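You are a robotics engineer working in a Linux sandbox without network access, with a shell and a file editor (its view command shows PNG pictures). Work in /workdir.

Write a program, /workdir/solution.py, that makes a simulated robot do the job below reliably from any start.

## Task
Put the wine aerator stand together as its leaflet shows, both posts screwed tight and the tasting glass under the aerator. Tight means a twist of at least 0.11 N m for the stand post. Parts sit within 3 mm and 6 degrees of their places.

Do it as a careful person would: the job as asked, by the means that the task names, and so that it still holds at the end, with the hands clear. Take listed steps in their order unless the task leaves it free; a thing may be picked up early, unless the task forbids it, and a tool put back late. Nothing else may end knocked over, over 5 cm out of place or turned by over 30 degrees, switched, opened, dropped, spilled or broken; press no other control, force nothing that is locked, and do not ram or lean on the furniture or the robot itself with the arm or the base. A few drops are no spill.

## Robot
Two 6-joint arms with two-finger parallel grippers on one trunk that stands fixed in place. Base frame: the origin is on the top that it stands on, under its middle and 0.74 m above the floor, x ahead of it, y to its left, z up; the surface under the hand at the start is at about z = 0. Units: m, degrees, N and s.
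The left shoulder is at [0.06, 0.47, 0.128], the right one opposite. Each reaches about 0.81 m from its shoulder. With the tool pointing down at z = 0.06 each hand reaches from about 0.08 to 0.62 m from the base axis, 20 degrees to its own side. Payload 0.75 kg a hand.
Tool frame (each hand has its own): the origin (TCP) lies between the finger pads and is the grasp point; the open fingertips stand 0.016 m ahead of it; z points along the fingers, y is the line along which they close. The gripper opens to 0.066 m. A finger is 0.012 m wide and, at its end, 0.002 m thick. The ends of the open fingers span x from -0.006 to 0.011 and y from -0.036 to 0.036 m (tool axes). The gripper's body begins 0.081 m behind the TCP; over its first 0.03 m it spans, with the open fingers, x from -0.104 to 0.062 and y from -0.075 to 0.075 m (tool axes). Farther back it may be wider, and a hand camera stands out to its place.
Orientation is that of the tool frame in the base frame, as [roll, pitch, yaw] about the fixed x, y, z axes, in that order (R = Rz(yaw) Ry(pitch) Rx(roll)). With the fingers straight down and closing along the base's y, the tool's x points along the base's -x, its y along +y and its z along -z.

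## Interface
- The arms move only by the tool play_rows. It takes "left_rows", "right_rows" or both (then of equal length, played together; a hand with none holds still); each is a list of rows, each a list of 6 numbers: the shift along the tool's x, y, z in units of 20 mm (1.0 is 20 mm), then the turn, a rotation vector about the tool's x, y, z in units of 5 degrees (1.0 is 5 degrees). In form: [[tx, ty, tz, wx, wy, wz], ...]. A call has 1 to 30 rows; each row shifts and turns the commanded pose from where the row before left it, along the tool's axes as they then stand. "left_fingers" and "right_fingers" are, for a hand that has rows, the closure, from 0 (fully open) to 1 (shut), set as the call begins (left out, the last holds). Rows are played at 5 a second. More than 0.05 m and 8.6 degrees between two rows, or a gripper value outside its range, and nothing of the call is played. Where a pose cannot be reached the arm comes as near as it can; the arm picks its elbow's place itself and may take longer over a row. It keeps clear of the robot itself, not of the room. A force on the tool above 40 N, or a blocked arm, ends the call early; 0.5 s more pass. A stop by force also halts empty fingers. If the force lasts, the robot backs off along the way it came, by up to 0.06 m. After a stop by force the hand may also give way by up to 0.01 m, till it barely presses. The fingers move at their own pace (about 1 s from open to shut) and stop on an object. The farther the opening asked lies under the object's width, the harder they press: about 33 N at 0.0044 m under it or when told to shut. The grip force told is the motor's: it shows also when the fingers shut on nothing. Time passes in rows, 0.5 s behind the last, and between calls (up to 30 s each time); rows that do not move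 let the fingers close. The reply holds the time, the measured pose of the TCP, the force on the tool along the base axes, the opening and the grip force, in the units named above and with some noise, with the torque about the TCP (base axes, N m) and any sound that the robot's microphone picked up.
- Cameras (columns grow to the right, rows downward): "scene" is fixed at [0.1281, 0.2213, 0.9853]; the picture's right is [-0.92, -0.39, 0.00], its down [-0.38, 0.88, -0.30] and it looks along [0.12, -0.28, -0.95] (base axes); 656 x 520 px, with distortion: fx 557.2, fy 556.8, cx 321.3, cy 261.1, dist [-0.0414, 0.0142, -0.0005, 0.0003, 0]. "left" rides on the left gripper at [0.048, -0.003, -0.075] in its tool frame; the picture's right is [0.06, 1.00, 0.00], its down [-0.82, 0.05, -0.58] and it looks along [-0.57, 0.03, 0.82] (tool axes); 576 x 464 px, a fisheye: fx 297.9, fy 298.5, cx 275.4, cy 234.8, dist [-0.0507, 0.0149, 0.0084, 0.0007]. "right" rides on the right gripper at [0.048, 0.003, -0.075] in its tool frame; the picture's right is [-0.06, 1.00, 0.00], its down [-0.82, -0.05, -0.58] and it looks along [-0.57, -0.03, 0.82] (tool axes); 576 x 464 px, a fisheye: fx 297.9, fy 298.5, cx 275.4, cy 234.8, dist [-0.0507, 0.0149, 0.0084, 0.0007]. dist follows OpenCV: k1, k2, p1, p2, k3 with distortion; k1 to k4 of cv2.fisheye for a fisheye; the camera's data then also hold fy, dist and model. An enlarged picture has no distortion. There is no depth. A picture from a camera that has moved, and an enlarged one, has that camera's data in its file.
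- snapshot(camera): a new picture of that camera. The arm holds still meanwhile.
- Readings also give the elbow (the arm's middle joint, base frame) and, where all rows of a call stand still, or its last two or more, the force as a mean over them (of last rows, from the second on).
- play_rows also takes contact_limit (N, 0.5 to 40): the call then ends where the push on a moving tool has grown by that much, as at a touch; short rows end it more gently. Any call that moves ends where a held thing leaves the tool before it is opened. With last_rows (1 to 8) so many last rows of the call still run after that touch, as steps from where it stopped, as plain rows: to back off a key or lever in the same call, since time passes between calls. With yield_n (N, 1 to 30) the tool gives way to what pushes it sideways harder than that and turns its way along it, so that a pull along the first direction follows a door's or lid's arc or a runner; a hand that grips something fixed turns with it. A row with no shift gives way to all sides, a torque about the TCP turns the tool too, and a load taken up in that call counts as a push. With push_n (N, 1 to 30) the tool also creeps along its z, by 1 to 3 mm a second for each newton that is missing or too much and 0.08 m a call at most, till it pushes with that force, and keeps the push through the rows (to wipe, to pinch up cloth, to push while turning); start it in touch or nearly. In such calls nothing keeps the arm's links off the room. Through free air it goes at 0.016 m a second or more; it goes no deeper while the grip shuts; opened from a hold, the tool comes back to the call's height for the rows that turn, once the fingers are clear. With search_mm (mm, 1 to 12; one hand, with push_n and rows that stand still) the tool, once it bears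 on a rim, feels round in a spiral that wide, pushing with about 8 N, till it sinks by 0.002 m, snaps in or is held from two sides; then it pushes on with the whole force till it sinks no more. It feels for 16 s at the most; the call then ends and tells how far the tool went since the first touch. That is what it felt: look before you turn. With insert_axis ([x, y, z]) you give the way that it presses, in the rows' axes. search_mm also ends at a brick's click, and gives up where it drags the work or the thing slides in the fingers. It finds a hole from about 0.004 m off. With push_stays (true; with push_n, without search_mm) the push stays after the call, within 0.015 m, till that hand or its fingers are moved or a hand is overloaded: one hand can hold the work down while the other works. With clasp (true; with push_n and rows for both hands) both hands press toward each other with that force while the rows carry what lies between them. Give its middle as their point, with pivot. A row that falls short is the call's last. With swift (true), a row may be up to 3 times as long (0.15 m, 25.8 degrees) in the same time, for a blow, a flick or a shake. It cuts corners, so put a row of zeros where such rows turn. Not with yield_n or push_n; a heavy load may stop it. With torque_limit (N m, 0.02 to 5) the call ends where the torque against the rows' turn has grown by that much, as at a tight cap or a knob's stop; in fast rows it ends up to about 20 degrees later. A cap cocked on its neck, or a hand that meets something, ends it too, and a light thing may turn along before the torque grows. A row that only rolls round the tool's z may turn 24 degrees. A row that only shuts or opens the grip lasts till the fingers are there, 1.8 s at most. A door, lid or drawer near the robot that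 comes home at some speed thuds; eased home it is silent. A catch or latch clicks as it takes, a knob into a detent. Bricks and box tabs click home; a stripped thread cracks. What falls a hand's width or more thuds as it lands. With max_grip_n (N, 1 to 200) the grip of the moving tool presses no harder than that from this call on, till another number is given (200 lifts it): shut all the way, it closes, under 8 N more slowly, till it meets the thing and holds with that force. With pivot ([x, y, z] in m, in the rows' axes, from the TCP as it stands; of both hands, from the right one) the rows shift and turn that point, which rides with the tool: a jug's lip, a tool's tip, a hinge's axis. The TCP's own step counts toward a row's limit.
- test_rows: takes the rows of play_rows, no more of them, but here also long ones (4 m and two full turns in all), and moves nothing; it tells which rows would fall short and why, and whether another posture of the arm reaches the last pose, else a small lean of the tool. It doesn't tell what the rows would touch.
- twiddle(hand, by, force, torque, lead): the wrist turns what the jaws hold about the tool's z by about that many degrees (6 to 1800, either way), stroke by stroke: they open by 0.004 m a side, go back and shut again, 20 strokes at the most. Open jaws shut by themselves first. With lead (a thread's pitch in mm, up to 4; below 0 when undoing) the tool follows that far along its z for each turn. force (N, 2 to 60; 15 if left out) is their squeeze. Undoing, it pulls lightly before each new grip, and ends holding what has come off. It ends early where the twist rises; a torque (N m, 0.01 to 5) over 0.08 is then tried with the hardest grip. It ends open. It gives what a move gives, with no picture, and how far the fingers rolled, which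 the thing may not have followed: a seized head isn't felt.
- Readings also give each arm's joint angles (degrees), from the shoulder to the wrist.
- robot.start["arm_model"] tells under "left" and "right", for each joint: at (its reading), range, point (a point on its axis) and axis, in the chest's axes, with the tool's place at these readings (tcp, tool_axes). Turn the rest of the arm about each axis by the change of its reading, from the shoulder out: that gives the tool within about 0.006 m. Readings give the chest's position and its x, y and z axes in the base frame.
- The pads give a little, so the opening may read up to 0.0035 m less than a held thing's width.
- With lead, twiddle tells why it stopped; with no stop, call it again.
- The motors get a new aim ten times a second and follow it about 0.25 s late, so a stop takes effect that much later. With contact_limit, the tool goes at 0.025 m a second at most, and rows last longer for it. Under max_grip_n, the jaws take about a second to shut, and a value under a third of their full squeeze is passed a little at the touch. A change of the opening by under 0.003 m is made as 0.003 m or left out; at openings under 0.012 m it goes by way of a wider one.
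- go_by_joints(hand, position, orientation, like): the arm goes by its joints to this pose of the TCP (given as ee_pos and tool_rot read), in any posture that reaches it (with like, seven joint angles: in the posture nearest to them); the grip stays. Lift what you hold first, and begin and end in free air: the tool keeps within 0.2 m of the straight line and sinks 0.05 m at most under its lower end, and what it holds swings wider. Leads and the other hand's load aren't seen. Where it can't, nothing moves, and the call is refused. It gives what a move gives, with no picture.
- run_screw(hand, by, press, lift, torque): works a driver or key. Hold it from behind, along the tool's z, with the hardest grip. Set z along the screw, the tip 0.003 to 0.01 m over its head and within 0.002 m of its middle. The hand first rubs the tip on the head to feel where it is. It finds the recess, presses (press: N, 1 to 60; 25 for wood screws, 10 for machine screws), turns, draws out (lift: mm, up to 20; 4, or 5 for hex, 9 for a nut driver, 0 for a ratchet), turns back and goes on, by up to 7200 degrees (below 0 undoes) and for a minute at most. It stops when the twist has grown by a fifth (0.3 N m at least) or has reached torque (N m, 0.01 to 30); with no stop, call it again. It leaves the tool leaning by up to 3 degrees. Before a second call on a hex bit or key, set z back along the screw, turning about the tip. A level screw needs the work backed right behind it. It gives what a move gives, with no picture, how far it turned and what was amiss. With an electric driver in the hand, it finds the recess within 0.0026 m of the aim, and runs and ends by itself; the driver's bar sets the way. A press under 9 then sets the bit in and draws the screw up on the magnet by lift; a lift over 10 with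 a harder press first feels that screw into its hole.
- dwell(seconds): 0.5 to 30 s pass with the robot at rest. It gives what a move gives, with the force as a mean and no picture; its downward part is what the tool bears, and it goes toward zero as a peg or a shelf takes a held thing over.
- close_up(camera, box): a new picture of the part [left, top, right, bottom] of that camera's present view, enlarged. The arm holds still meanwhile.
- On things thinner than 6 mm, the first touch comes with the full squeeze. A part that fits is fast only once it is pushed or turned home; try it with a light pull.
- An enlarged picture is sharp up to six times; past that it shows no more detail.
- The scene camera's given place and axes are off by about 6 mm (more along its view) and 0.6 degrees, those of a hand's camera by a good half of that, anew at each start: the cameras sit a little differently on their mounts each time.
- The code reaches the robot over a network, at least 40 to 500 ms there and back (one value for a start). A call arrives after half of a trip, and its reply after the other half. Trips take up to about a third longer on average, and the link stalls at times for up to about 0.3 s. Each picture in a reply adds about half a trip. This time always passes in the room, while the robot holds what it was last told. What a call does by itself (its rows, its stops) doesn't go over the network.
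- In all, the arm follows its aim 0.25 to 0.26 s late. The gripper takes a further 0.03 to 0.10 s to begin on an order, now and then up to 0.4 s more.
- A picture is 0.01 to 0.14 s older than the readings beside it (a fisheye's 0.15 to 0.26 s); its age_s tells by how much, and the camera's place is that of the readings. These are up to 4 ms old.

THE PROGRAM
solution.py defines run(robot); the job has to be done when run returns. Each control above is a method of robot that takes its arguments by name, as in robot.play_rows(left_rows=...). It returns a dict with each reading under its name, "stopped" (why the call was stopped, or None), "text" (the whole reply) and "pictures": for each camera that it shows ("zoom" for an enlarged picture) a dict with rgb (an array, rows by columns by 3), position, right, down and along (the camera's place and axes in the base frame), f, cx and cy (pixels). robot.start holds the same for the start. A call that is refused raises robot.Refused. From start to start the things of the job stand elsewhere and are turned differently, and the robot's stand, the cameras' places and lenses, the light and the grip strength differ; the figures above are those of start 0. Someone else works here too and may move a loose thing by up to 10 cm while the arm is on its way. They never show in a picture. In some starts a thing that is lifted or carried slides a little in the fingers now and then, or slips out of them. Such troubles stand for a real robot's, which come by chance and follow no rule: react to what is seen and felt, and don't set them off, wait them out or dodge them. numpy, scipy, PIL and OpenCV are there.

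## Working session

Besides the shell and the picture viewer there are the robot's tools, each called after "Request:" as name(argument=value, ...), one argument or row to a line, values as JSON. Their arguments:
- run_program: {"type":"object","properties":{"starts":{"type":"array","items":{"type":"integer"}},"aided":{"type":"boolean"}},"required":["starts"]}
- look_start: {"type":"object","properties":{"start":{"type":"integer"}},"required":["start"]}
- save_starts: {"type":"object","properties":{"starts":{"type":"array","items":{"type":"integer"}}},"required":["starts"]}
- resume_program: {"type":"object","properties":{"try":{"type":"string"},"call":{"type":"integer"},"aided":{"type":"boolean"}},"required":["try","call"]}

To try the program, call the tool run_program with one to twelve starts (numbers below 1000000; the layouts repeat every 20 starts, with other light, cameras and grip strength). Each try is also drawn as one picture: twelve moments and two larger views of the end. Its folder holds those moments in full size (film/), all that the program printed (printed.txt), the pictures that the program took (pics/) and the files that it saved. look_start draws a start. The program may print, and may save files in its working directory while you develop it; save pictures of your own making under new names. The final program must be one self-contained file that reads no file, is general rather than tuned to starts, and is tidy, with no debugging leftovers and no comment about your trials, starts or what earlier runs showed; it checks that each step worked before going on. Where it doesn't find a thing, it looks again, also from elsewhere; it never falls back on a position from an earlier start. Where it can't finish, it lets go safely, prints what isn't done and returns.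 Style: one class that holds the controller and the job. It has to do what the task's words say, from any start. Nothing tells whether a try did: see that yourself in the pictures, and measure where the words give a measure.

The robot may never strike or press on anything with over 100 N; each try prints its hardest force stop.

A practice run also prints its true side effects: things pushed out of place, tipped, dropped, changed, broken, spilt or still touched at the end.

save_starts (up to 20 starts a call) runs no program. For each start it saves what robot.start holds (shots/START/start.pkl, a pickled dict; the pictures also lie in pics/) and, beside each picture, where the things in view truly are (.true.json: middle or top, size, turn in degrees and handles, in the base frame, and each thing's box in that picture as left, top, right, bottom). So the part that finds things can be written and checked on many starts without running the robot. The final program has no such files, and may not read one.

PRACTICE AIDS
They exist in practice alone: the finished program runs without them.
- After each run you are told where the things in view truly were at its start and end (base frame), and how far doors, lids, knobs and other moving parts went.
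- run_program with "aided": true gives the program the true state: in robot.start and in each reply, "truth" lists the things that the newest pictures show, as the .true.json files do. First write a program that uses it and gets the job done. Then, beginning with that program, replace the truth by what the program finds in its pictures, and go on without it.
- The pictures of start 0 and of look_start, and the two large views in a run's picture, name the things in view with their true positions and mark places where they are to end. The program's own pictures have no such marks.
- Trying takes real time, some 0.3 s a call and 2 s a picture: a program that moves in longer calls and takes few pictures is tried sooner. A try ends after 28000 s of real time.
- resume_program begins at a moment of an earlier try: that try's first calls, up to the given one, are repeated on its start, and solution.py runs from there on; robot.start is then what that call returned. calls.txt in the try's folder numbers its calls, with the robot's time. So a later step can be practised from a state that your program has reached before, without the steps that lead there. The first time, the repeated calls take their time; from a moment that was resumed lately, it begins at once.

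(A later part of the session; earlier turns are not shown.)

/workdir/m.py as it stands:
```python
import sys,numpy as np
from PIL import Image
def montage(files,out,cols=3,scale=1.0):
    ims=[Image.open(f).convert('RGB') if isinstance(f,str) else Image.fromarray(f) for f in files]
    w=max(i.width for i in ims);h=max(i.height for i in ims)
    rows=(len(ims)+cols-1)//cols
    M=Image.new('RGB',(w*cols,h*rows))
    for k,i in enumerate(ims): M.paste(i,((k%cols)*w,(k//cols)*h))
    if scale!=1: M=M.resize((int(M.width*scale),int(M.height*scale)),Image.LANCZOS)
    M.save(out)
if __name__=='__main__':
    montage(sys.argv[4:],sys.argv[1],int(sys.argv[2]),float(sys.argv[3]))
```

View /workdir/v/a.png

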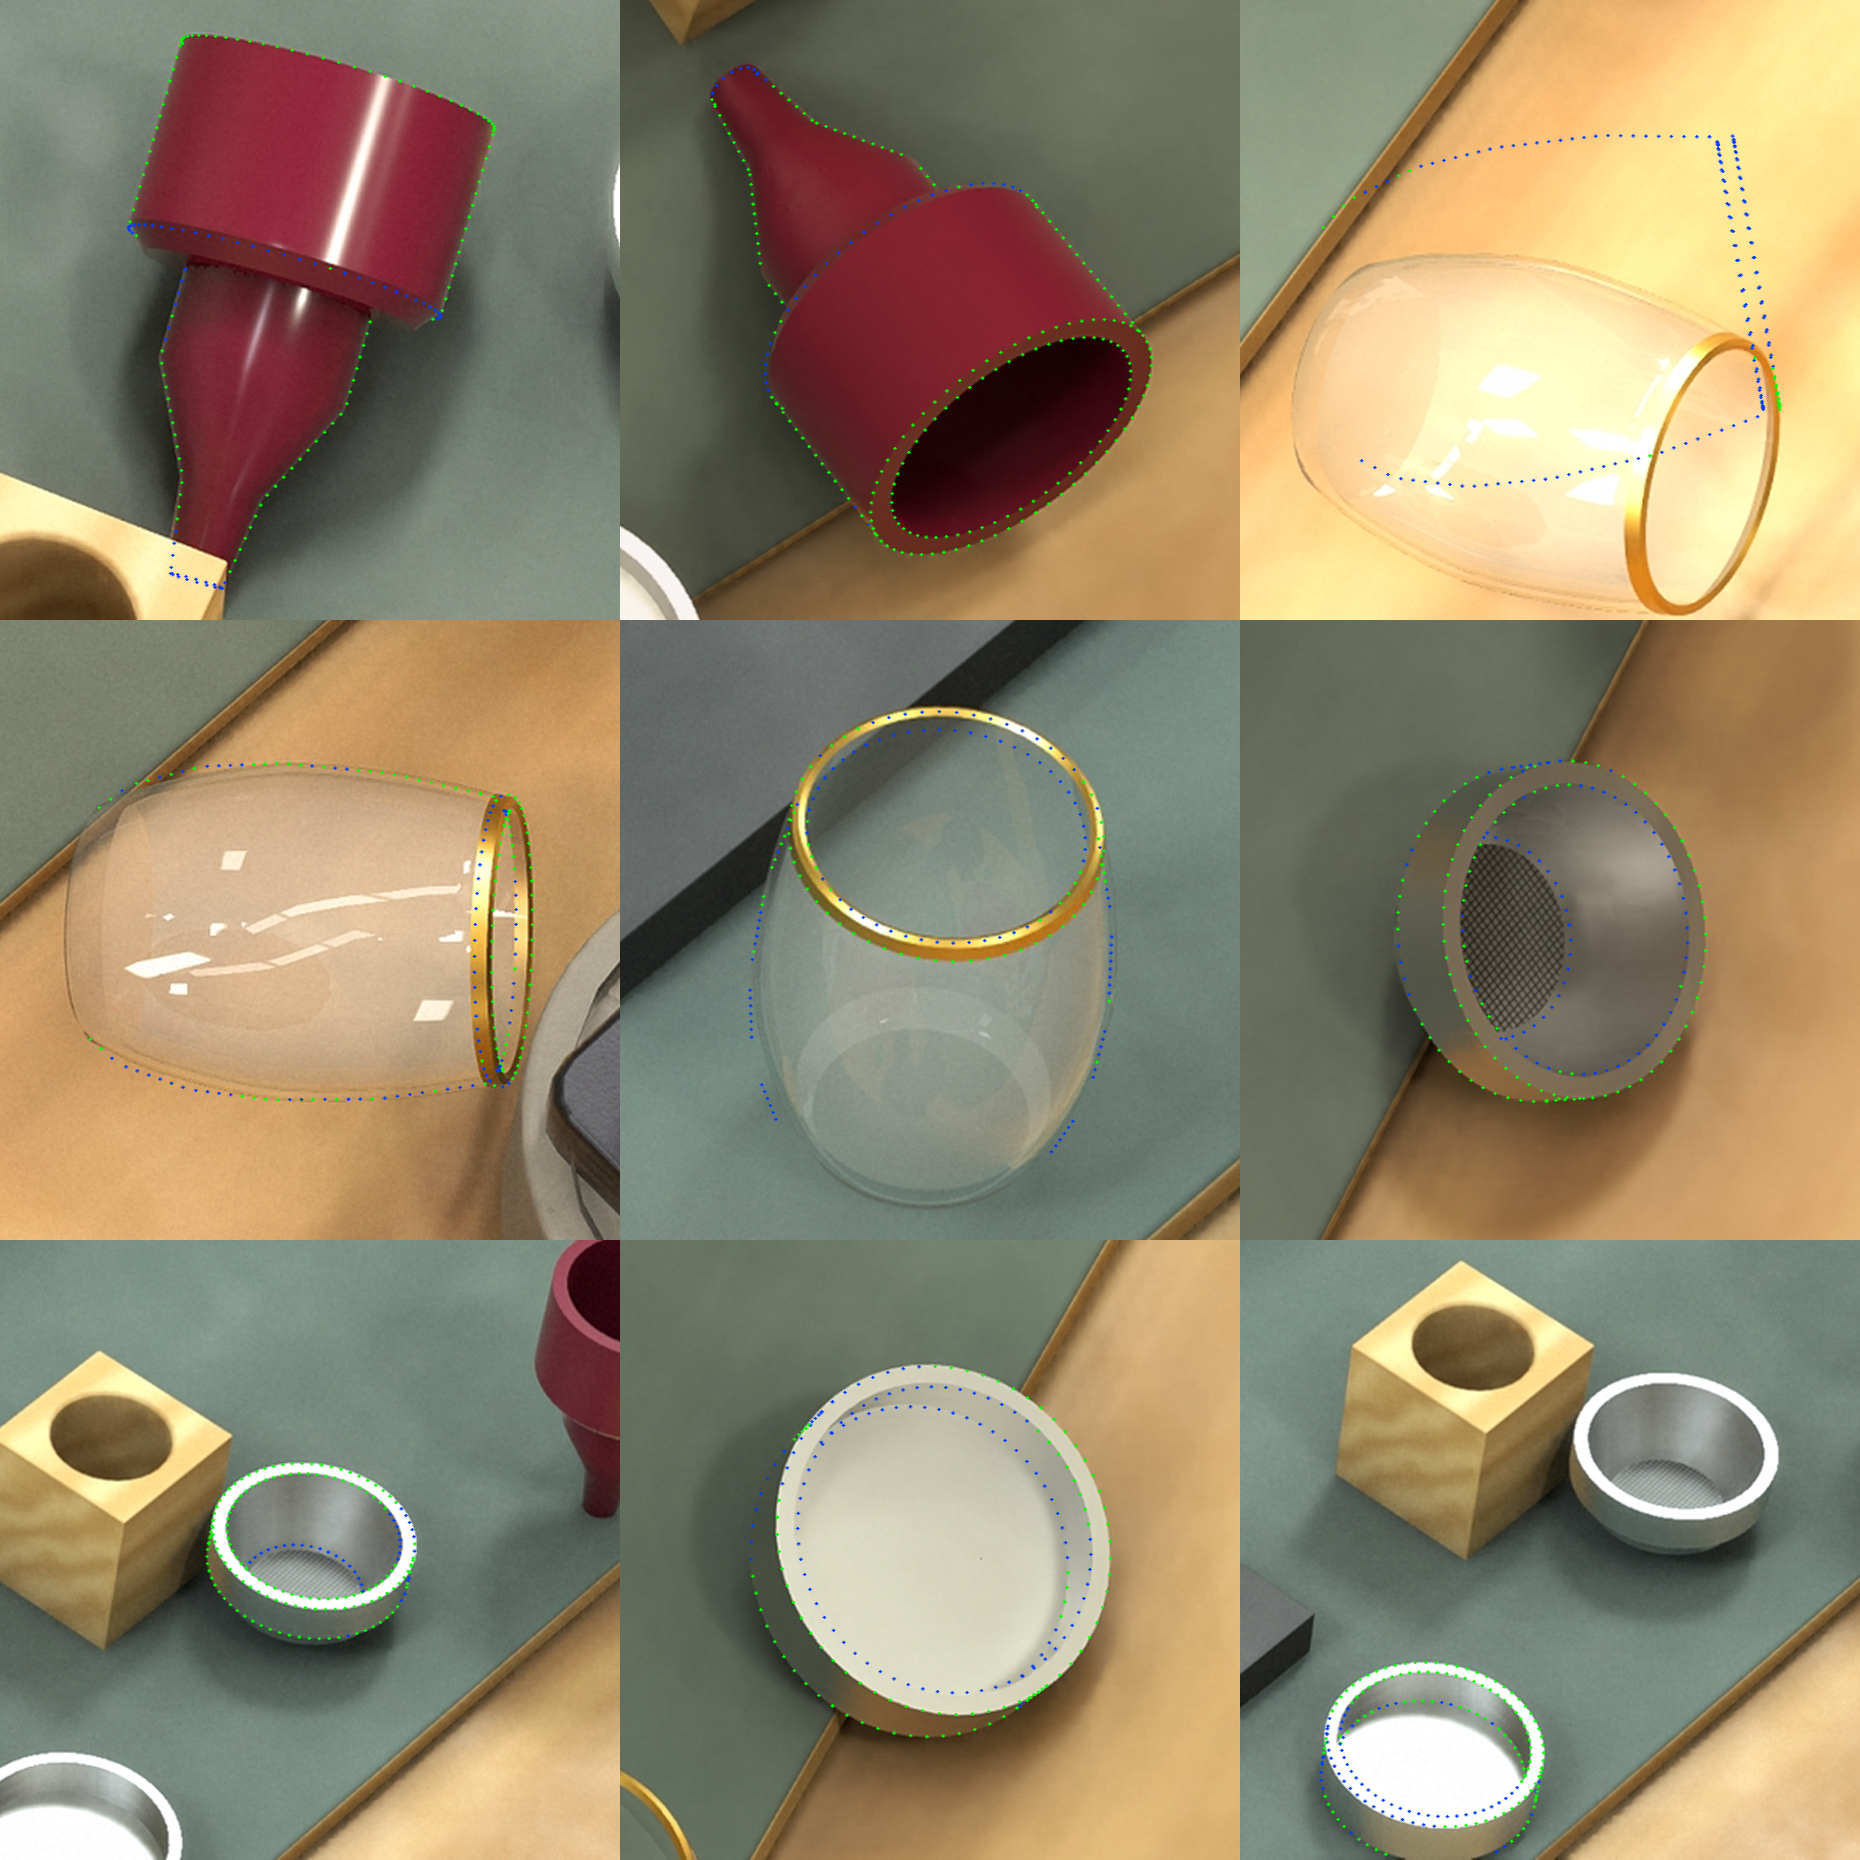

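```bash
cd /workdir; ls -la . src dev runs | head -120
```

```text
.:
total 60
drwxr-xr-x  9 agent agent 4096 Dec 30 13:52 .
drwxr-xr-x 22 root  root  4096 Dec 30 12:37 ..
drwxr-xr-x  2 agent agent 4096 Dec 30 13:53 dev
-rw-r--r--  1 agent agent  584 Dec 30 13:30 m.py
-rw-r--r--  1 agent agent  460 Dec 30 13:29 mont.py
drwxr-xr-x  2 agent agent 4096 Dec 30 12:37 pics
drwxr-xr-x 16 agent agent 4096 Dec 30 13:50 runs
drwxr-xr-x 22 agent agent 4096 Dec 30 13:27 shots
-rw-r--r--  1 agent agent 7341 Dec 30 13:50 solution.py
drwxr-xr-x  2 agent agent 4096 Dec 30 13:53 src
drwxr-xr-x  3 agent agent 4096 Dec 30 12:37 start0
-rw-r--r--  1 agent agent  874 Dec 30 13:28 tab.py
drwxr-xr-x  2 agent agent 4096 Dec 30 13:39 v

dev:
total 1448
drwxr-xr-x 2 agent agent    4096 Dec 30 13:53 .
drwxr-xr-x 9 agent agent    4096 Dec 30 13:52 ..
-rw-r--r-- 1 agent agent   17478 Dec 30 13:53 _cat.py
-rw-r--r-- 1 agent agent    6929 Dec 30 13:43 all.py
-rw-r--r-- 1 agent agent    1615 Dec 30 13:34 base.py
-rw-r--r-- 1 agent agent    1917 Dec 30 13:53 dims.pkl
-rw-r--r-- 1 agent agent    1578 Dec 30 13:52 dims.py
-rw-r--r-- 1 agent agent    1283 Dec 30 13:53 dims2.py
-rw-r--r-- 1 agent agent    1393 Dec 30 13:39 kin.py
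-rw-r--r-- 1 agent agent    1438 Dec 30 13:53 lib.py
-rw-r--r-- 1 agent agent 1388735 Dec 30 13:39 loc.pkl
-rw-r--r-- 1 agent agent     264 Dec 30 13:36 t1.py
-rw-r--r-- 1 agent agent     503 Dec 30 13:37 t2.py
-rw-r--r-- 1 agent agent    3655 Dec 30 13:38 t3.py
-rw-r--r-- 1 agent agent    1543 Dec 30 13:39 t4.py
-rw-r--r-- 1 agent agent     795 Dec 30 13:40 t5.py
-rw-r--r-- 1 agent agent    1433 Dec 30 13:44 t6.py
-rw-r--r-- 1 agent agent    3939 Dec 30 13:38 vis.py

runs:
total 64
drwxr-xr-x 16 agent agent 4096 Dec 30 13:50 .
drwxr-xr-x  9 agent agent 4096 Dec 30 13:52 ..
drwxr-xr-x  3 agent agent 4096 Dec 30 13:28 002_start1
drwxr-xr-x  4 agent agent 4096 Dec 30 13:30 003_start6
drwxr-xr-x  4 agent agent 4096 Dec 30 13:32 004_start3
drwxr-xr-x  4 agent agent 4096 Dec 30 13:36 005_start13
drwxr-xr-x  4 agent agent 4096 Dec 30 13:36 005_start3
drwxr-xr-x  4 agent agent 4096 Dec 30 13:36 005_start7
drwxr-xr-x  4 agent agent 4096 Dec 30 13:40 006_start9
drwxr-xr-x  4 agent agent 4096 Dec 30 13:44 007_start9
drwxr-xr-x  4 agent agent 4096 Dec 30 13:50 008_start0
drwxr-xr-x  4 agent agent 4096 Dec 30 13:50 008_start1
drwxr-xr-x  4 agent agent 4096 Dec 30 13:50 008_start11
drwxr-xr-x  4 agent agent 4096 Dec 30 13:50 008_start16
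drwxr-xr-x  4 agent agent 4096 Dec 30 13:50 008_start17
drwxr-xr-x  4 agent agent 4096 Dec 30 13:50 008_start8

src:
total 36
drwxr-xr-x 2 agent agent 4096 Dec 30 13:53 .
drwxr-xr-x 9 agent agent 4096 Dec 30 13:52 ..
-rw-r--r-- 1 agent agent  400 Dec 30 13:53 00_head.py
-rw-r--r-- 1 agent agent 4097 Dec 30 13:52 10_geometry.py
-rw-r--r-- 1 agent agent 7454 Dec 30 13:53 20_shapes.py
-rw-r--r-- 1 agent agent 5527 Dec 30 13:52 30_edges.py
```

```bash
cd /workdir; for f in src/*.py; do echo "#### $f"; cat $f; done
```

```text
#### src/00_head.py
"""Puts the wine aerator stand together: posts, drip dish, glass, bridge, aerator, strainer."""

from types import SimpleNamespace

import cv2
import numpy as np
from scipy.spatial.transform import Rotation

IMAGE_CIRCLE = 1.0
EDGE_NOISE = 1.5

ANY = (0, 0, 0)
LIGHTER = (1 / 3, 1 / 3, 1 / 3)
DARKER = (-1 / 3, -1 / 3, -1 / 3)
OFF_MAT = (2, -2, 0)
OFF_RED = (-0.7, 0.7, 0)
OFF_GOLD = (-0.7, 0, 0.7)

#### src/10_geometry.py

# ---------------------------------------------------------------- rigid frames

def frame(position=(0, 0, 0), rotvec=(0, 0, 0)):
    pose = np.eye(4)
    pose[:3, :3] = cv2.Rodrigues(np.array(rotvec, float))[0]
    pose[:3, 3] = position
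    return pose


def inverse(pose):
    out = np.eye(4)
    out[:3, :3] = pose[:3, :3].T
    out[:3, 3] = -pose[:3, :3].T @ pose[:3, 3]
    return out


def apply(pose, points):
    return np.asarray(points, float) @ pose[:3, :3].T + pose[:3, 3]


def unit(vectors):
    return vectors / (np.linalg.norm(vectors, axis=-1, keepdims=True) + 1e-12)


def rotation_vector(matrix):
    return Rotation.from_matrix(matrix).as_rotvec()


def difference(goal, pose):
    """Shift and turn, along the outer axes, that take pose to goal."""
    return np.r_[goal[:3, 3] - pose[:3, 3], rotation_vector(goal[:3, :3] @ pose[:3, :3].T)]


def displaced(pose, step, pivot=None):
    """The pose turned by step[3:] about a pivot (its own origin if none) and shifted by step[:3]."""
    pivot = pose[:3, 3] if pivot is None else pivot
    return frame(pivot + step[:3], step[3:]) @ frame(-pivot) @ pose


def raised(pose, height):
    return frame((0, 0, height)) @ pose


def spun(angle):
    return frame(rotvec=(0, 0, angle))


def between(start, goal, count):
    step = difference(goal, start)
    return [displaced(start, step * (k + 1) / count) for k in range(count)]


def tool_pose(position, heading=0.0, lean=0.0):
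    """Fingers down, then pointing out towards the heading by the lean (both in degrees)."""
    turn = spun(np.radians(heading)) @ frame(rotvec=(0, np.pi - np.radians(lean), 0))
    return frame(position) @ turn


def tilt_of(pose):
    return np.degrees(np.arccos(np.clip(pose[2, 2], -1, 1)))


def spread(across, up, tilt, turn):
    """Uncertainty of a pose (metres and degrees), one column for each way in which it may be off."""
    return np.diag([across, across, up, *np.radians([tilt, tilt, turn])])


# ---------------------------------------------------------------- cameras

def make_view(picture):
    pose = frame(picture["position"])
    axes = np.column_stack([picture[key] for key in ("right", "down", "along")])
    pose[:3, :3] = Rotation.from_matrix(axes).as_matrix()
    rgb = np.asarray(picture["rgb"], np.float32)
    view = SimpleNamespace(
        rgb=rgb, pose=pose, fisheye=picture.get("model") == "fisheye",
        focal=np.array([picture["f"], picture.get("fy", picture["f"])]),
        centre=np.array([picture["cx"], picture["cy"]]),
        dist=np.array(picture.get("dist", np.zeros(5)), float),
        usable=np.zeros(rgb.shape[:2], np.float32))
    view.usable[3:-3, 3:-3] = 1
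    if view.fisheye:
        rows, columns = np.indices(view.usable.shape)
        view.usable *= np.hypot(columns - view.centre[0], rows - view.centre[1]) < IMAGE_CIRCLE * view.focal[0]
    return view


def project(view, points):
    local = (points - view.pose[:3, 3]) @ view.pose[:3, :3]
    k = view.dist
    if view.fisheye:
        radius = np.hypot(local[..., 0], local[..., 1]) + 1e-12
        angle = np.arctan2(radius, local[..., 2])
        a2 = np.minimum(angle ** 2, 2.0)
        gain = angle * (1 + a2 * (k[0] + a2 * (k[1] + a2 * (k[2] + a2 * k[3])))) / radius
        return local[..., :2] * gain[..., None] * view.focal + view.centre
    x, y = np.moveaxis(local[..., :2] / np.maximum(local[..., 2:], 1e-3), -1, 0)
    r2 = np.minimum(x * x + y * y, 1.5)
    gain = 1 + r2 * (k[0] + r2 * (k[1] + r2 * k[4]))
    bent = [x * gain + 2 * k[2] * x * y + k[3] * (r2 + 2 * x * x),
            y * gain + 2 * k[3] * x * y + k[2] * (r2 + 2 * y * y)]
    return np.stack(bent, -1) * view.focal + view.centre


def sample(image, pixels):
    """Values of an image at sub-pixel places; zero outside it."""
    flat = pixels.reshape(-1, 2).astype(np.float32)
    grid = np.pad(flat, ((0, 1024 - len(flat) % 1024), (0, 0))).reshape(-1, 1024, 2)
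    values = cv2.remap(image, np.clip(grid, -1e4, 1e4), None, cv2.INTER_LINEAR)
    return values.reshape(-1, *image.shape[2:])[:len(flat)].reshape(pixels.shape[:-1] + image.shape[2:])
#### src/20_shapes.py

# ---------------------------------------------------------------- shapes (origin in the middle of the foot)

def outline_rows(points, along, outward, tone=ANY):
    """Outline points, each with its tangent, its outward direction and the colour change across it."""
    return np.stack(np.broadcast_arrays(points, along, outward, np.array(tone)), 1).astype(float)


def ring(radius, z, tone=ANY, y=0.0):
    count = int(np.clip(radius / 0.0004, 16, 64))
    angle = np.arange(count) * 2 * np.pi / count
    radial = np.column_stack([np.cos(angle), np.sin(angle), np.zeros(count)])
    return outline_rows(radial * radius + [0, y, z], radial[:, [1, 0, 2]] * [-1, 1, 0], radial, tone)


def segment(start, end, outward, tone=ANY, step=0.003):
    start, end = np.array(start, float), np.array(end, float)
    count = max(2, int(np.linalg.norm(end - start) / step))
    points = start + np.outer((np.arange(count) + 0.5) / count, end - start)
    return outline_rows(points, unit(end - start), np.array(outward), tone)


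def lathe(outside, inside, rings, tones=ANY, bead=None):
    """A turned part from its (radius, height) profile in mm: up the outside, then down the inside."""
    polygon = np.array([(0, 0), *outside, *inside, (0, (inside or outside)[-1][1])])
    section = np.zeros((640, 160), np.uint8)
    cv2.fillPoly(section, [np.round(polygon * 4 + 8).astype(np.int32)], 1)
    section[:, :9] = section[:, 9:10]
    profile = np.array(outside) / 1000
    radius, height = profile.max(0)
    circles = [ring(r / 1000, z / 1000, *tone) for r, z, *tone in rings]
    return SimpleNamespace(
        round=True, profile=profile, radius=radius, height=height, bead=bead,
        reach=np.hypot(radius, height / 2), tones=np.broadcast_to(tones, (len(profile) - 1, 3)),
        section=cv2.erode(section, np.ones((5, 5), np.uint8)), rings=np.vstack([np.zeros((0, 4, 3)), *circles]))


def slab(width, length, height, holes=(), tones=(ANY, ANY, ANY), step=0.003):
    """A plate in mm with holes (y, radius, depth). Tones: top against the ground, top against side, foot."""
    half = np.array([width, length]) / 2000
    return SimpleNamespace(round=False, half=half, height=height / 1000, holes=np.reshape(holes, (-1, 3)) / 1000,
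                           reach=np.hypot(np.hypot(*half), height / 2000), tones=tones, step=step)


def lathe_outline(shape, eye):
    rows = [shape.rings]
    distance, bearing = np.hypot(eye[0], eye[1]) + 1e-9, np.arctan2(eye[1], eye[0])
    for (r0, z0), (r1, z1), tone in zip(shape.profile, shape.profile[1:], shape.tones):
        cosine = (r0 + (r1 - r0) * (eye[2] - z0) / max(z1 - z0, 1e-9)) / distance
        if z1 - z0 > 0.0035 and abs(cosine) < 0.97:
            for angle in bearing + np.arccos(cosine) * np.array([-1, 1]):
                c, s = np.cos(angle), np.sin(angle)
                rows.append(segment((r0 * c, r0 * s, z0), (r1 * c, r1 * s, z1), (c, s, 0), tone, 0.002))
    if shape.bead:
        radius, z, thickness = np.array(shape.bead) / 1000
        points, along = ring(radius, z)[:, :2].transpose(1, 0, 2)
        across = unit(np.cross(along, points - eye))
        rows += [outline_rows(points + side * thickness * across, along, side * across, OFF_GOLD) for side in (-1, 1)]
    return np.vstack(rows)


def slab_outline(shape, eye):
    top = np.array([0, 0, shape.height])
    rows = [ring(radius, shape.height, ANY, y) for y, radius, _ in shape.holes]
    for outward in np.array([[1, 0, 0], [0, 1, 0], [-1, 0, 0], [0, -1, 0]]):
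        middle = outward * np.r_[shape.half, 0]
        wing = np.abs(outward[[1, 0, 2]]) * np.r_[shape.half, 0]
        edge = segment(middle - wing + top, middle + wing + top, outward, shape.tones[0], shape.step)
        facing = unit(eye - edge[:, 0]) @ outward
        rows.append(edge[facing < 0])
        crease, foot = edge[facing > 0.1], edge[facing > 0.1]
        crease[:, 3], foot[:, 3] = shape.tones[1:]
        foot[:, 0] -= top
        rows += [crease, foot] if shape.height > 0.011 else [crease]
    return np.vstack(rows)


def is_solid(shape, points):
    if shape.round:
        cells = np.stack([np.hypot(points[..., 0], points[..., 1]), points[..., 2]], -1) * 4000 + 8
        return sample(shape.section, cells) > 0
    inside = np.all(np.abs(points[..., :2]) < shape.half - 0.0005, -1)
    inside &= np.abs(points[..., 2] - shape.height / 2) < shape.height / 2 - 0.0005
    for y, radius, depth in shape.holes:
        inside &= (np.hypot(points[..., 0], points[..., 1] - y) > radius) | (points[..., 2] < shape.height - depth)
    return inside


def moved_outline(pose, outline):
    out = outline.copy()
    out[:, :3] = outline[:, :3] @ pose[:3, :3].T
    out[:, 0] += pose[:3, 3]
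    return out


def is_hidden(points, eye, bodies):
    """Which of the points the bodies, given as (shape, pose), hide from the eye."""
    hidden = np.zeros(len(points), bool)
    for shape, pose in bodies:
        if shape.round and shape.bead:
            continue
        local, start = apply(inverse(pose), points), apply(inverse(pose), eye)
        rays, middle = unit(start - local), np.array([0, 0, shape.height / 2])
        nearest = np.sum((middle - local) * rays, 1)
        miss = np.linalg.norm(local + rays * nearest[:, None] - middle, axis=1)
        near = (miss < shape.reach) & (nearest > -shape.reach)
        if near.any():
            first = np.maximum(nearest[near] - shape.reach, 0.001)
            last = np.minimum(nearest[near] + shape.reach, np.linalg.norm(start - local[near], axis=1))
            probes = local[near, None] + rays[near, None] * np.linspace(first, last, 48).T[..., None]
            hidden[near] |= is_solid(shape, probes).any(1)
    return hidden


def outliner(members, others=()):
    """For fit(): the visible outline of a rigid group of (shape, place in the group) among other bodies."""
    def outline_of(view, pose):
        eye = apply(inverse(pose), view.pose[:3, 3])
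        rows = np.vstack([
            moved_outline(place, (lathe_outline if shape.round else slab_outline)(shape, apply(inverse(place), eye)))
            for shape, place in members])
        bodies = [*members, *((shape, inverse(pose) @ place) for shape, place in others)]
        return rows[~is_hidden(rows[:, 0], eye, bodies)]
    return outline_of


SHAPES = {
    "board": slab(330, 770, 10, tones=(OFF_MAT,) * 3, step=0.01),
    "block": slab(48, 48, 52, [(0, 17, 52)]),
    "base": slab(110, 180, 16, [(0, 30.3, 4)], (ANY, DARKER, LIGHTER)),
    "bridge": slab(52, 160, 12, [(0, 17.2, 12), (-62.5, 6.2, 12), (62.5, 6.2, 12)]),
    "stud": lathe([(4, 0), (4, 10.5), (3, 12)], [], [], DARKER),
    "post": lathe([(11, 0), (11, 85), (11.1, 85), (11.1, 125), (11, 125), (11, 135), (4.8, 135), (4.8, 144), (3.5, 147)],
                  [], [(11, 0), (11.1, 85), (11.1, 125), (11, 135), (3.5, 147)]),
    "dish": lathe([(29, 0), (29, 16)], [(25.5, 16), (25.5, 4)], [(29, 0), (29, 16), (25.5, 16), (25.5, 4)]),
    "glass": lathe([(19, 0), (23.5, 6), (27, 18), (28, 32), (27, 50), (23.5, 69), (23.5, 72)], [], [],
                   bead=(22.7, 70.5, 1.4)),
    "aerator": lathe([(4.5, 0), (7, 16), (16, 34), (16, 50), (24, 50), (27, 53), (27, 85)], [(23, 85), (23, 60)],
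                     [(4.5, 0, OFF_RED), (27, 53), (27, 85), (23, 85, LIGHTER)], OFF_RED),
    "strainer": lathe([(19, 0), (21.5, 14), (28, 14), (28, 26)], [(24, 26), (17, 4)],
                      [(28, 14), (28, 26), (24, 26), (17, 4)]),
}
#### src/30_edges.py

# ---------------------------------------------------------------- fitting outlines to pictures

def trace(view, outline, pose, pivot):
    """Pixels, image normals and motion Jacobian of the outline points that the view can show."""
    points = apply(pose, outline[:, 0])
    pixels = project(view, points)
    shown = sample(view.usable, pixels) > 0.99
    outline, points, pixels = outline[shown], points[shown], pixels[shown]
    slope = np.stack([project(view, points + 1e-5 * axis) - pixels for axis in np.eye(3)], -1) / 1e-5
    along = unit(np.einsum("nij,nj->ni", slope, outline[:, 1] @ pose[:3, :3].T))
    normals = along[:, ::-1] * [1, -1]
    push = np.einsum("ni,nij->nj", normals, slope)
    side = np.where(np.sum(push * (outline[:, 2] @ pose[:3, :3].T), 1) < 0, -1, 1)[:, None]
    normals, push = normals * side, push * side
    return outline, pixels, normals, np.hstack([push, np.cross(points - pivot, push)])


def find_edges(view, pixels, normals, tones, reach):
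    """Offsets (pixels) and strengths (0 to 1) of the clearest edges along each normal.

    A tone is the colour change expected outwards across the edge; without one any change counts.
    """
    steps = np.arange(-reach - 1.5, reach + 1.51, 0.5)
    line = pixels[:, None] + normals[:, None] * steps[:, None]
    along = (normals[:, ::-1] * [1, -1])[:, None]
    profile = sum(sample(view.rgb, line + along * k) for k in (-1.5, -0.5, 0.5, 1.5)) / 4
    change = (profile[:, 4:] - profile[:, :-4] + 2 * (profile[:, 3:-1] - profile[:, 1:-3])) / 2
    level = (profile[:, 4:] + profile[:, :-4]) / 2 + 25
    toned = np.einsum("nmc,nc->nm", change / level, tones)
    size = np.linalg.norm(change, axis=2) / np.sqrt(3)
    contrast = np.where(tones.any(1)[:, None], toned, size / level.mean(2))
    before, here, after = size[:, :-2], size[:, 1:-1], size[:, 2:]
    peak = (here > before) & (here >= after) & (sample(view.usable, line[:, 3:-3]) > 0.5)
    strength = np.clip((contrast[:, 1:-1] - 0.03) / (np.abs(contrast[:, 1:-1]) + 0.06), 0, 1) * peak
    offset = steps[3:-3] + 0.25 * (before - after) / np.minimum(before - 2 * here + after, -1e-6) * peak
    best = np.argsort(-strength, axis=1)[:, :3 + int(reach) // 2]
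    return np.take_along_axis(offset, best, 1), np.take_along_axis(strength, best, 1)


def best_sample(offsets, strengths, jacobian, rng):
    """Annealed random search for the step (in standard deviations) that lays most points on edges."""
    reach = np.abs(offsets).max() + 4
    grid = np.arange(-reach, reach, 0.25)
    index = np.arange(len(offsets))
    scale = np.sqrt(np.mean(np.sum(jacobian ** 2, 1)))
    seeds, width = np.zeros((1, jacobian.shape[1])), 1.25
    while True:
        blur = max(0.7, 0.35 * width * scale)
        table = np.max(strengths[..., None] * np.exp(-0.5 * ((grid - offsets[..., None]) / blur) ** 2), 1)
        steps = seeds[rng.integers(len(seeds), size=1200)] + width * rng.normal(size=(1200, seeds.shape[1]))
        steps[:len(seeds)] = seeds
        cells = np.clip((steps @ jacobian.T + reach) * 4 + 0.5, 0, len(grid) - 1).astype(int)
        score = table[index, cells].mean(1) - 0.002 * np.sum(steps ** 2, 1)
        seeds = steps[np.argsort(-score)[:24]]
        if width * scale < 1.2:
            return seeds[0]
        width *= 0.55


def fit(views, outline_of, start, doubt, pivot=None):
    """Fit a pose to the edges in the views; outline_of(view, pose) gives the points to look for.

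    Returns the pose, its information matrix, the share of the points that lie on edges and their number.
    """
    pivot = start[:3, 3] if pivot is None else pivot
    rng = np.random.default_rng(0)
    total = np.zeros(doubt.shape[1])
    result = SimpleNamespace(pose=start, information=np.zeros((6, 6)), score=0.0, count=0)
    for narrowing in (1.0, 0.25, 0.0, 0.0):
        found = []
        for view in views:
            outline = outline_of(view, result.pose)
            if len(outline):
                found.append((view, *trace(view, outline, result.pose, pivot + doubt[:3] @ total)))
        found = [item for item in found if len(item[1])]
        if sum(len(item[1]) for item in found) < 12:
            return SimpleNamespace(pose=start, information=np.zeros((6, 6)), score=0.0, count=0)
        motion = np.vstack([item[4] for item in found])
        jacobian = motion @ doubt
        reach = np.clip(3 * narrowing * np.percentile(np.linalg.norm(jacobian, axis=1), 90), 3, 60)
        edges = [find_edges(view, pixels, normals, outline[:, 3], reach)
                 for view, outline, pixels, normals, _ in found]
        offsets, strengths = (np.vstack(column) for column in zip(*edges))
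        step = np.zeros(len(total))
        if narrowing:
            step = narrowing * best_sample(offsets, strengths, narrowing * jacobian, rng)
        for width in (1.5, 1.0, 1.0, 0.7, 0.7, 0.7):
            gaps = offsets - (jacobian @ step)[:, None]
            weights = strengths * np.exp(-0.5 * (gaps / width) ** 2)
            pick = np.arange(len(gaps)), np.argmax(weights, 1)
            weight = weights[pick] / EDGE_NOISE ** 2
            normal = jacobian.T @ (jacobian * weight[:, None]) + np.eye(len(step))
            step += np.linalg.solve(normal, jacobian.T @ (weight * gaps[pick]) - total - step)
        total += step
        result = SimpleNamespace(
            pose=displaced(start, doubt @ total, pivot), information=motion.T @ (motion * weight[:, None]),
            score=float(weights[pick].mean()), count=len(gaps))
    return result
```

```bash
cd /workdir; for f in dev/base.py dev/kin.py dev/lib.py dev/t4.py; do echo "#### $f"; cat $f; done
```

```text
#### dev/base.py
import numpy as np, pickle, time, cv2
from scipy.spatial.transform import Rotation as Rot
def pose(r,h):
    T=np.eye(4);T[:3,:3]=Rot.from_euler('xyz',r[h+'_tool_rot'],degrees=True).as_matrix();T[:3,3]=r[h+'_ee_pos'];return T
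def mk(p,yaw=0,tilt=0,roll=0):
    """tool down, turned about its z by roll, leaned forward by tilt, then yawed"""
    T=np.eye(4);T[:3,:3]=Rot.from_euler('ZYZ',[yaw,-tilt,roll],degrees=True).as_matrix()@np.diag([-1,1,-1.]);T[:3,3]=p;return T
def rows(A,B,step=0.025,ang=7):
    d=B[:3,3]-A[:3,3]; w=Rot.from_matrix(A[:3,:3].T@B[:3,:3]).as_rotvec()
    n=int(max(1,np.ceil(np.linalg.norm(d)/step),np.ceil(np.degrees(np.linalg.norm(w))/ang)))
    out=[];R=A[:3,:3]
    for i in range(n):
        out.append([float(x) for x in list(R.T@d/n/0.02)+list(np.degrees(w)/n/5)]); R=R@Rot.from_rotvec(w/n).as_matrix()
    return out
class Logged:
    def __init__(s,robot):
        s.r=robot;s.start=robot.start;s.Refused=robot.Refused;s.log=[];s.note=None;s.add('start',{},robot.start)
    def add(s,n,k,r):
        r=dict(r)
        r['pictures']={c:dict(p,rgb=cv2.imencode('.png',p['rgb'])[1]) for c,p in r.get('pictures',{}).items()}
        with open('log.pkl','ab') as f: pickle.dump((n,k,r,s.note),f)
    def __getattr__(s,n):
        def f(**k):
            r=getattr(s.r,n)(**k); s.add(n,k,r); return r
        return f
def load(path):
    out=[]
    with open(path,'rb') as f:
        while True:
            try: e=pickle.load(f)
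            except EOFError: break
            for p in e[2]['pictures'].values(): p['rgb']=cv2.imdecode(p['rgb'],1)
            out.append(e)
    return out
#### dev/kin.py
import numpy as np
from vis import *
IDX=[0,1,3,4,5,6]
class Arm:
    def __init__(s,start,h):
        m=start['arm_model'][h];c=np.array(start['chest position'])
        s.q0=np.radians(m['at'])[IDX];s.pt=np.array(m['point'])[IDX]+c;s.ax=np.array(m['axis'])[IDX];s.ax/=np.linalg.norm(s.ax,axis=1)[:,None]
        s.T0=np.eye(4);s.T0[:3,:3]=Rot.from_matrix(np.array(m['tool_axes']).T).as_matrix();s.T0[:3,3]=np.array(m['tcp'])+c
    def chain(s,q):
        Rs=Rot.from_rotvec(s.ax*(q-s.q0)[:,None]).as_matrix();T=np.eye(4);pts=[];axs=[]
        for R,p,a in zip(Rs,s.pt,s.ax):
            pts.append(ap(T,p));axs.append(T[:3,:3]@a)
            E=np.eye(4);E[:3,:3]=R;E[:3,3]=p-R@p;T=T@E
        return T@s.T0,np.array(pts),np.array(axs)
    def fk(s,q): return s.chain(q)[0]
    def ik(s,T,q):
        q=np.array(q,float)
        for _ in range(30):
            F,p,a=s.chain(q);e=np.r_[T[:3,3]-F[:3,3],Rot.from_matrix(T[:3,:3]@F[:3,:3].T).as_rotvec()]
            J=np.vstack([np.cross(a,F[:3,3]-p).T,a.T]);d=np.linalg.solve(J.T@J+1e-6*np.eye(6),J.T@e);q+=np.clip(d,-.3,.3)
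            if abs(d).max()<1e-7:break
        return q
    def grav(s,q):
        T,p,a=s.chain(q)
        com=[(p[1]+p[2])/2,(p[2]+p[4])/2,ap(T,[-.015,0,-.11])];m=[.8,.9,.7];first=[1,2,5]
        return np.array([sum(mm*9.81*np.cross(c-p[j],[0,0,-1])@a[j] for c,mm,f in zip(com,m,first) if j<=f) for j in range(6)])
#### dev/lib.py
import sys,glob; sys.path.insert(0,'/workdir/dev'); sys.path.insert(0,'/workdir')
import json,pickle,time
from base import load
from m import montage
exec(compile(''.join(open(f).read() for f in sorted(glob.glob('/workdir/src/*.py'))),'/workdir/dev/_cat.py','exec'))
open('/workdir/dev/_cat.py','w').write(''.join(open(f).read() for f in sorted(glob.glob('/workdir/src/*.py'))))
np.set_printoptions(precision=2,suppress=True,linewidth=170)
def pic(f):
    p=json.load(open(f+'.json'));p['rgb']=cv2.imread(f+'.png')[...,::-1].copy();return p
def overlay(v,items,sc=1,crop=None):
    im=cv2.resize(v.rgb.astype(np.uint8),None,fx=sc,fy=sc,interpolation=cv2.INTER_CUBIC);allp=[]
    for of,T in items:
        o=of(v,T)
        if not len(o): continue
        o,p,n,_=trace(v,o,T,T[:3,3])
        if not len(o): continue
        off,st=find_edges(v,p,n,o[:,3],3);w=(st*np.exp(-.5*(off/.7)**2)).max(1);allp.append(p)
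        for q,ww in zip(p,w): cv2.circle(im,tuple(int(x) for x in np.round(((q+.5)*sc-.5)*16)),16,(0,255,0) if ww>.2 else (0,60,255),-1,cv2.LINE_AA,4)
    if crop and allp:
        c=((np.vstack(allp).min(0)+np.vstack(allp).max(0))/2*sc).astype(int);x=np.clip(c[0]-crop//2,0,max(0,im.shape[1]-crop));y=np.clip(c[1]-crop//2,0,max(0,im.shape[0]-crop))
        im=im[y:y+crop,x:x+crop]
    return im
def lying(c,tilt,az,h):
    T=spun(np.radians(az))@frame(rotvec=(0,np.radians(tilt),0));T[:3,3]=np.array(c)-T[:3,2]*h/2;return T
#### dev/t4.py
import sys; sys.path.insert(0,'/workdir/dev'); sys.path.insert(0,'/workdir')
from base import *
from kin import *
np.set_printoptions(precision=2,suppress=True,linewidth=170)
out=pickle.load(open('dev/loc.pkl','rb'))
for st in (3,7,13):
  start=pickle.load(open(f'shots/{st}/start.pkl','rb'))
  for h in('left','right'):
    A=Arm(start,h);O=[o for o in out if o[0]==st and o[1]==h]
    data=[];prev=None
    for o in O:
        r=o[2];tool=pose(r,h);q=np.radians(r[h+'_joint angles'])[IDX];q=A.ik(tool,q)
        if st==7 and h=='left':
            print('fk-read',np.degrees(q)-np.array(r[h+'_joint angles'])[IDX],' q-cmd',np.degrees(q-A.ik(o[5],q)),'dir',np.degrees(q-prev).round() if prev is not None else '')
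        prev=q
        k=abs(o[11])<1
        data.append((q,inv(tool)@o[3],View(o[6]),o[7][k],o[9][k],o[10][k],A.grav(q),o[4]))
    def cam(x,d,mode):
        dq=x[:6]+(x[12:18]*d[6] if mode>0 else 0)
        return se3(x[18:24]*np.array([1,1,1,1,1,1] if mode>1 else [1,1,0,0,0,0]))@A.fk(d[0]+dq)@se3(x[6:12])@d[1]
    for mode in(0,1,2):
        def res(x):
            o=[np.sum((d[2].px(ap(inv(cam(x,d,mode)),d[4]))-d[3])*d[5],1) for d in data]
            return np.r_[np.concatenate(o),x[:6]/.05,x[6:9]/.002,x[9:12]/.004,x[12:18]/.02,x[18:21]/.001,x[21:24]/.02]
        r=least_squares(res,np.zeros(24),x_scale=.01)
        x=r.x
        print(st,h,mode,'rms',np.sqrt(np.mean(r.fun[:-24]**2)).round(2),'off',np.degrees(x[:6]),'cam',x[6:9]*1e3,np.degrees(x[9:12]),'sag',np.degrees(x[12:18]),x[18:21]*1e3,np.degrees(x[21:]))
```

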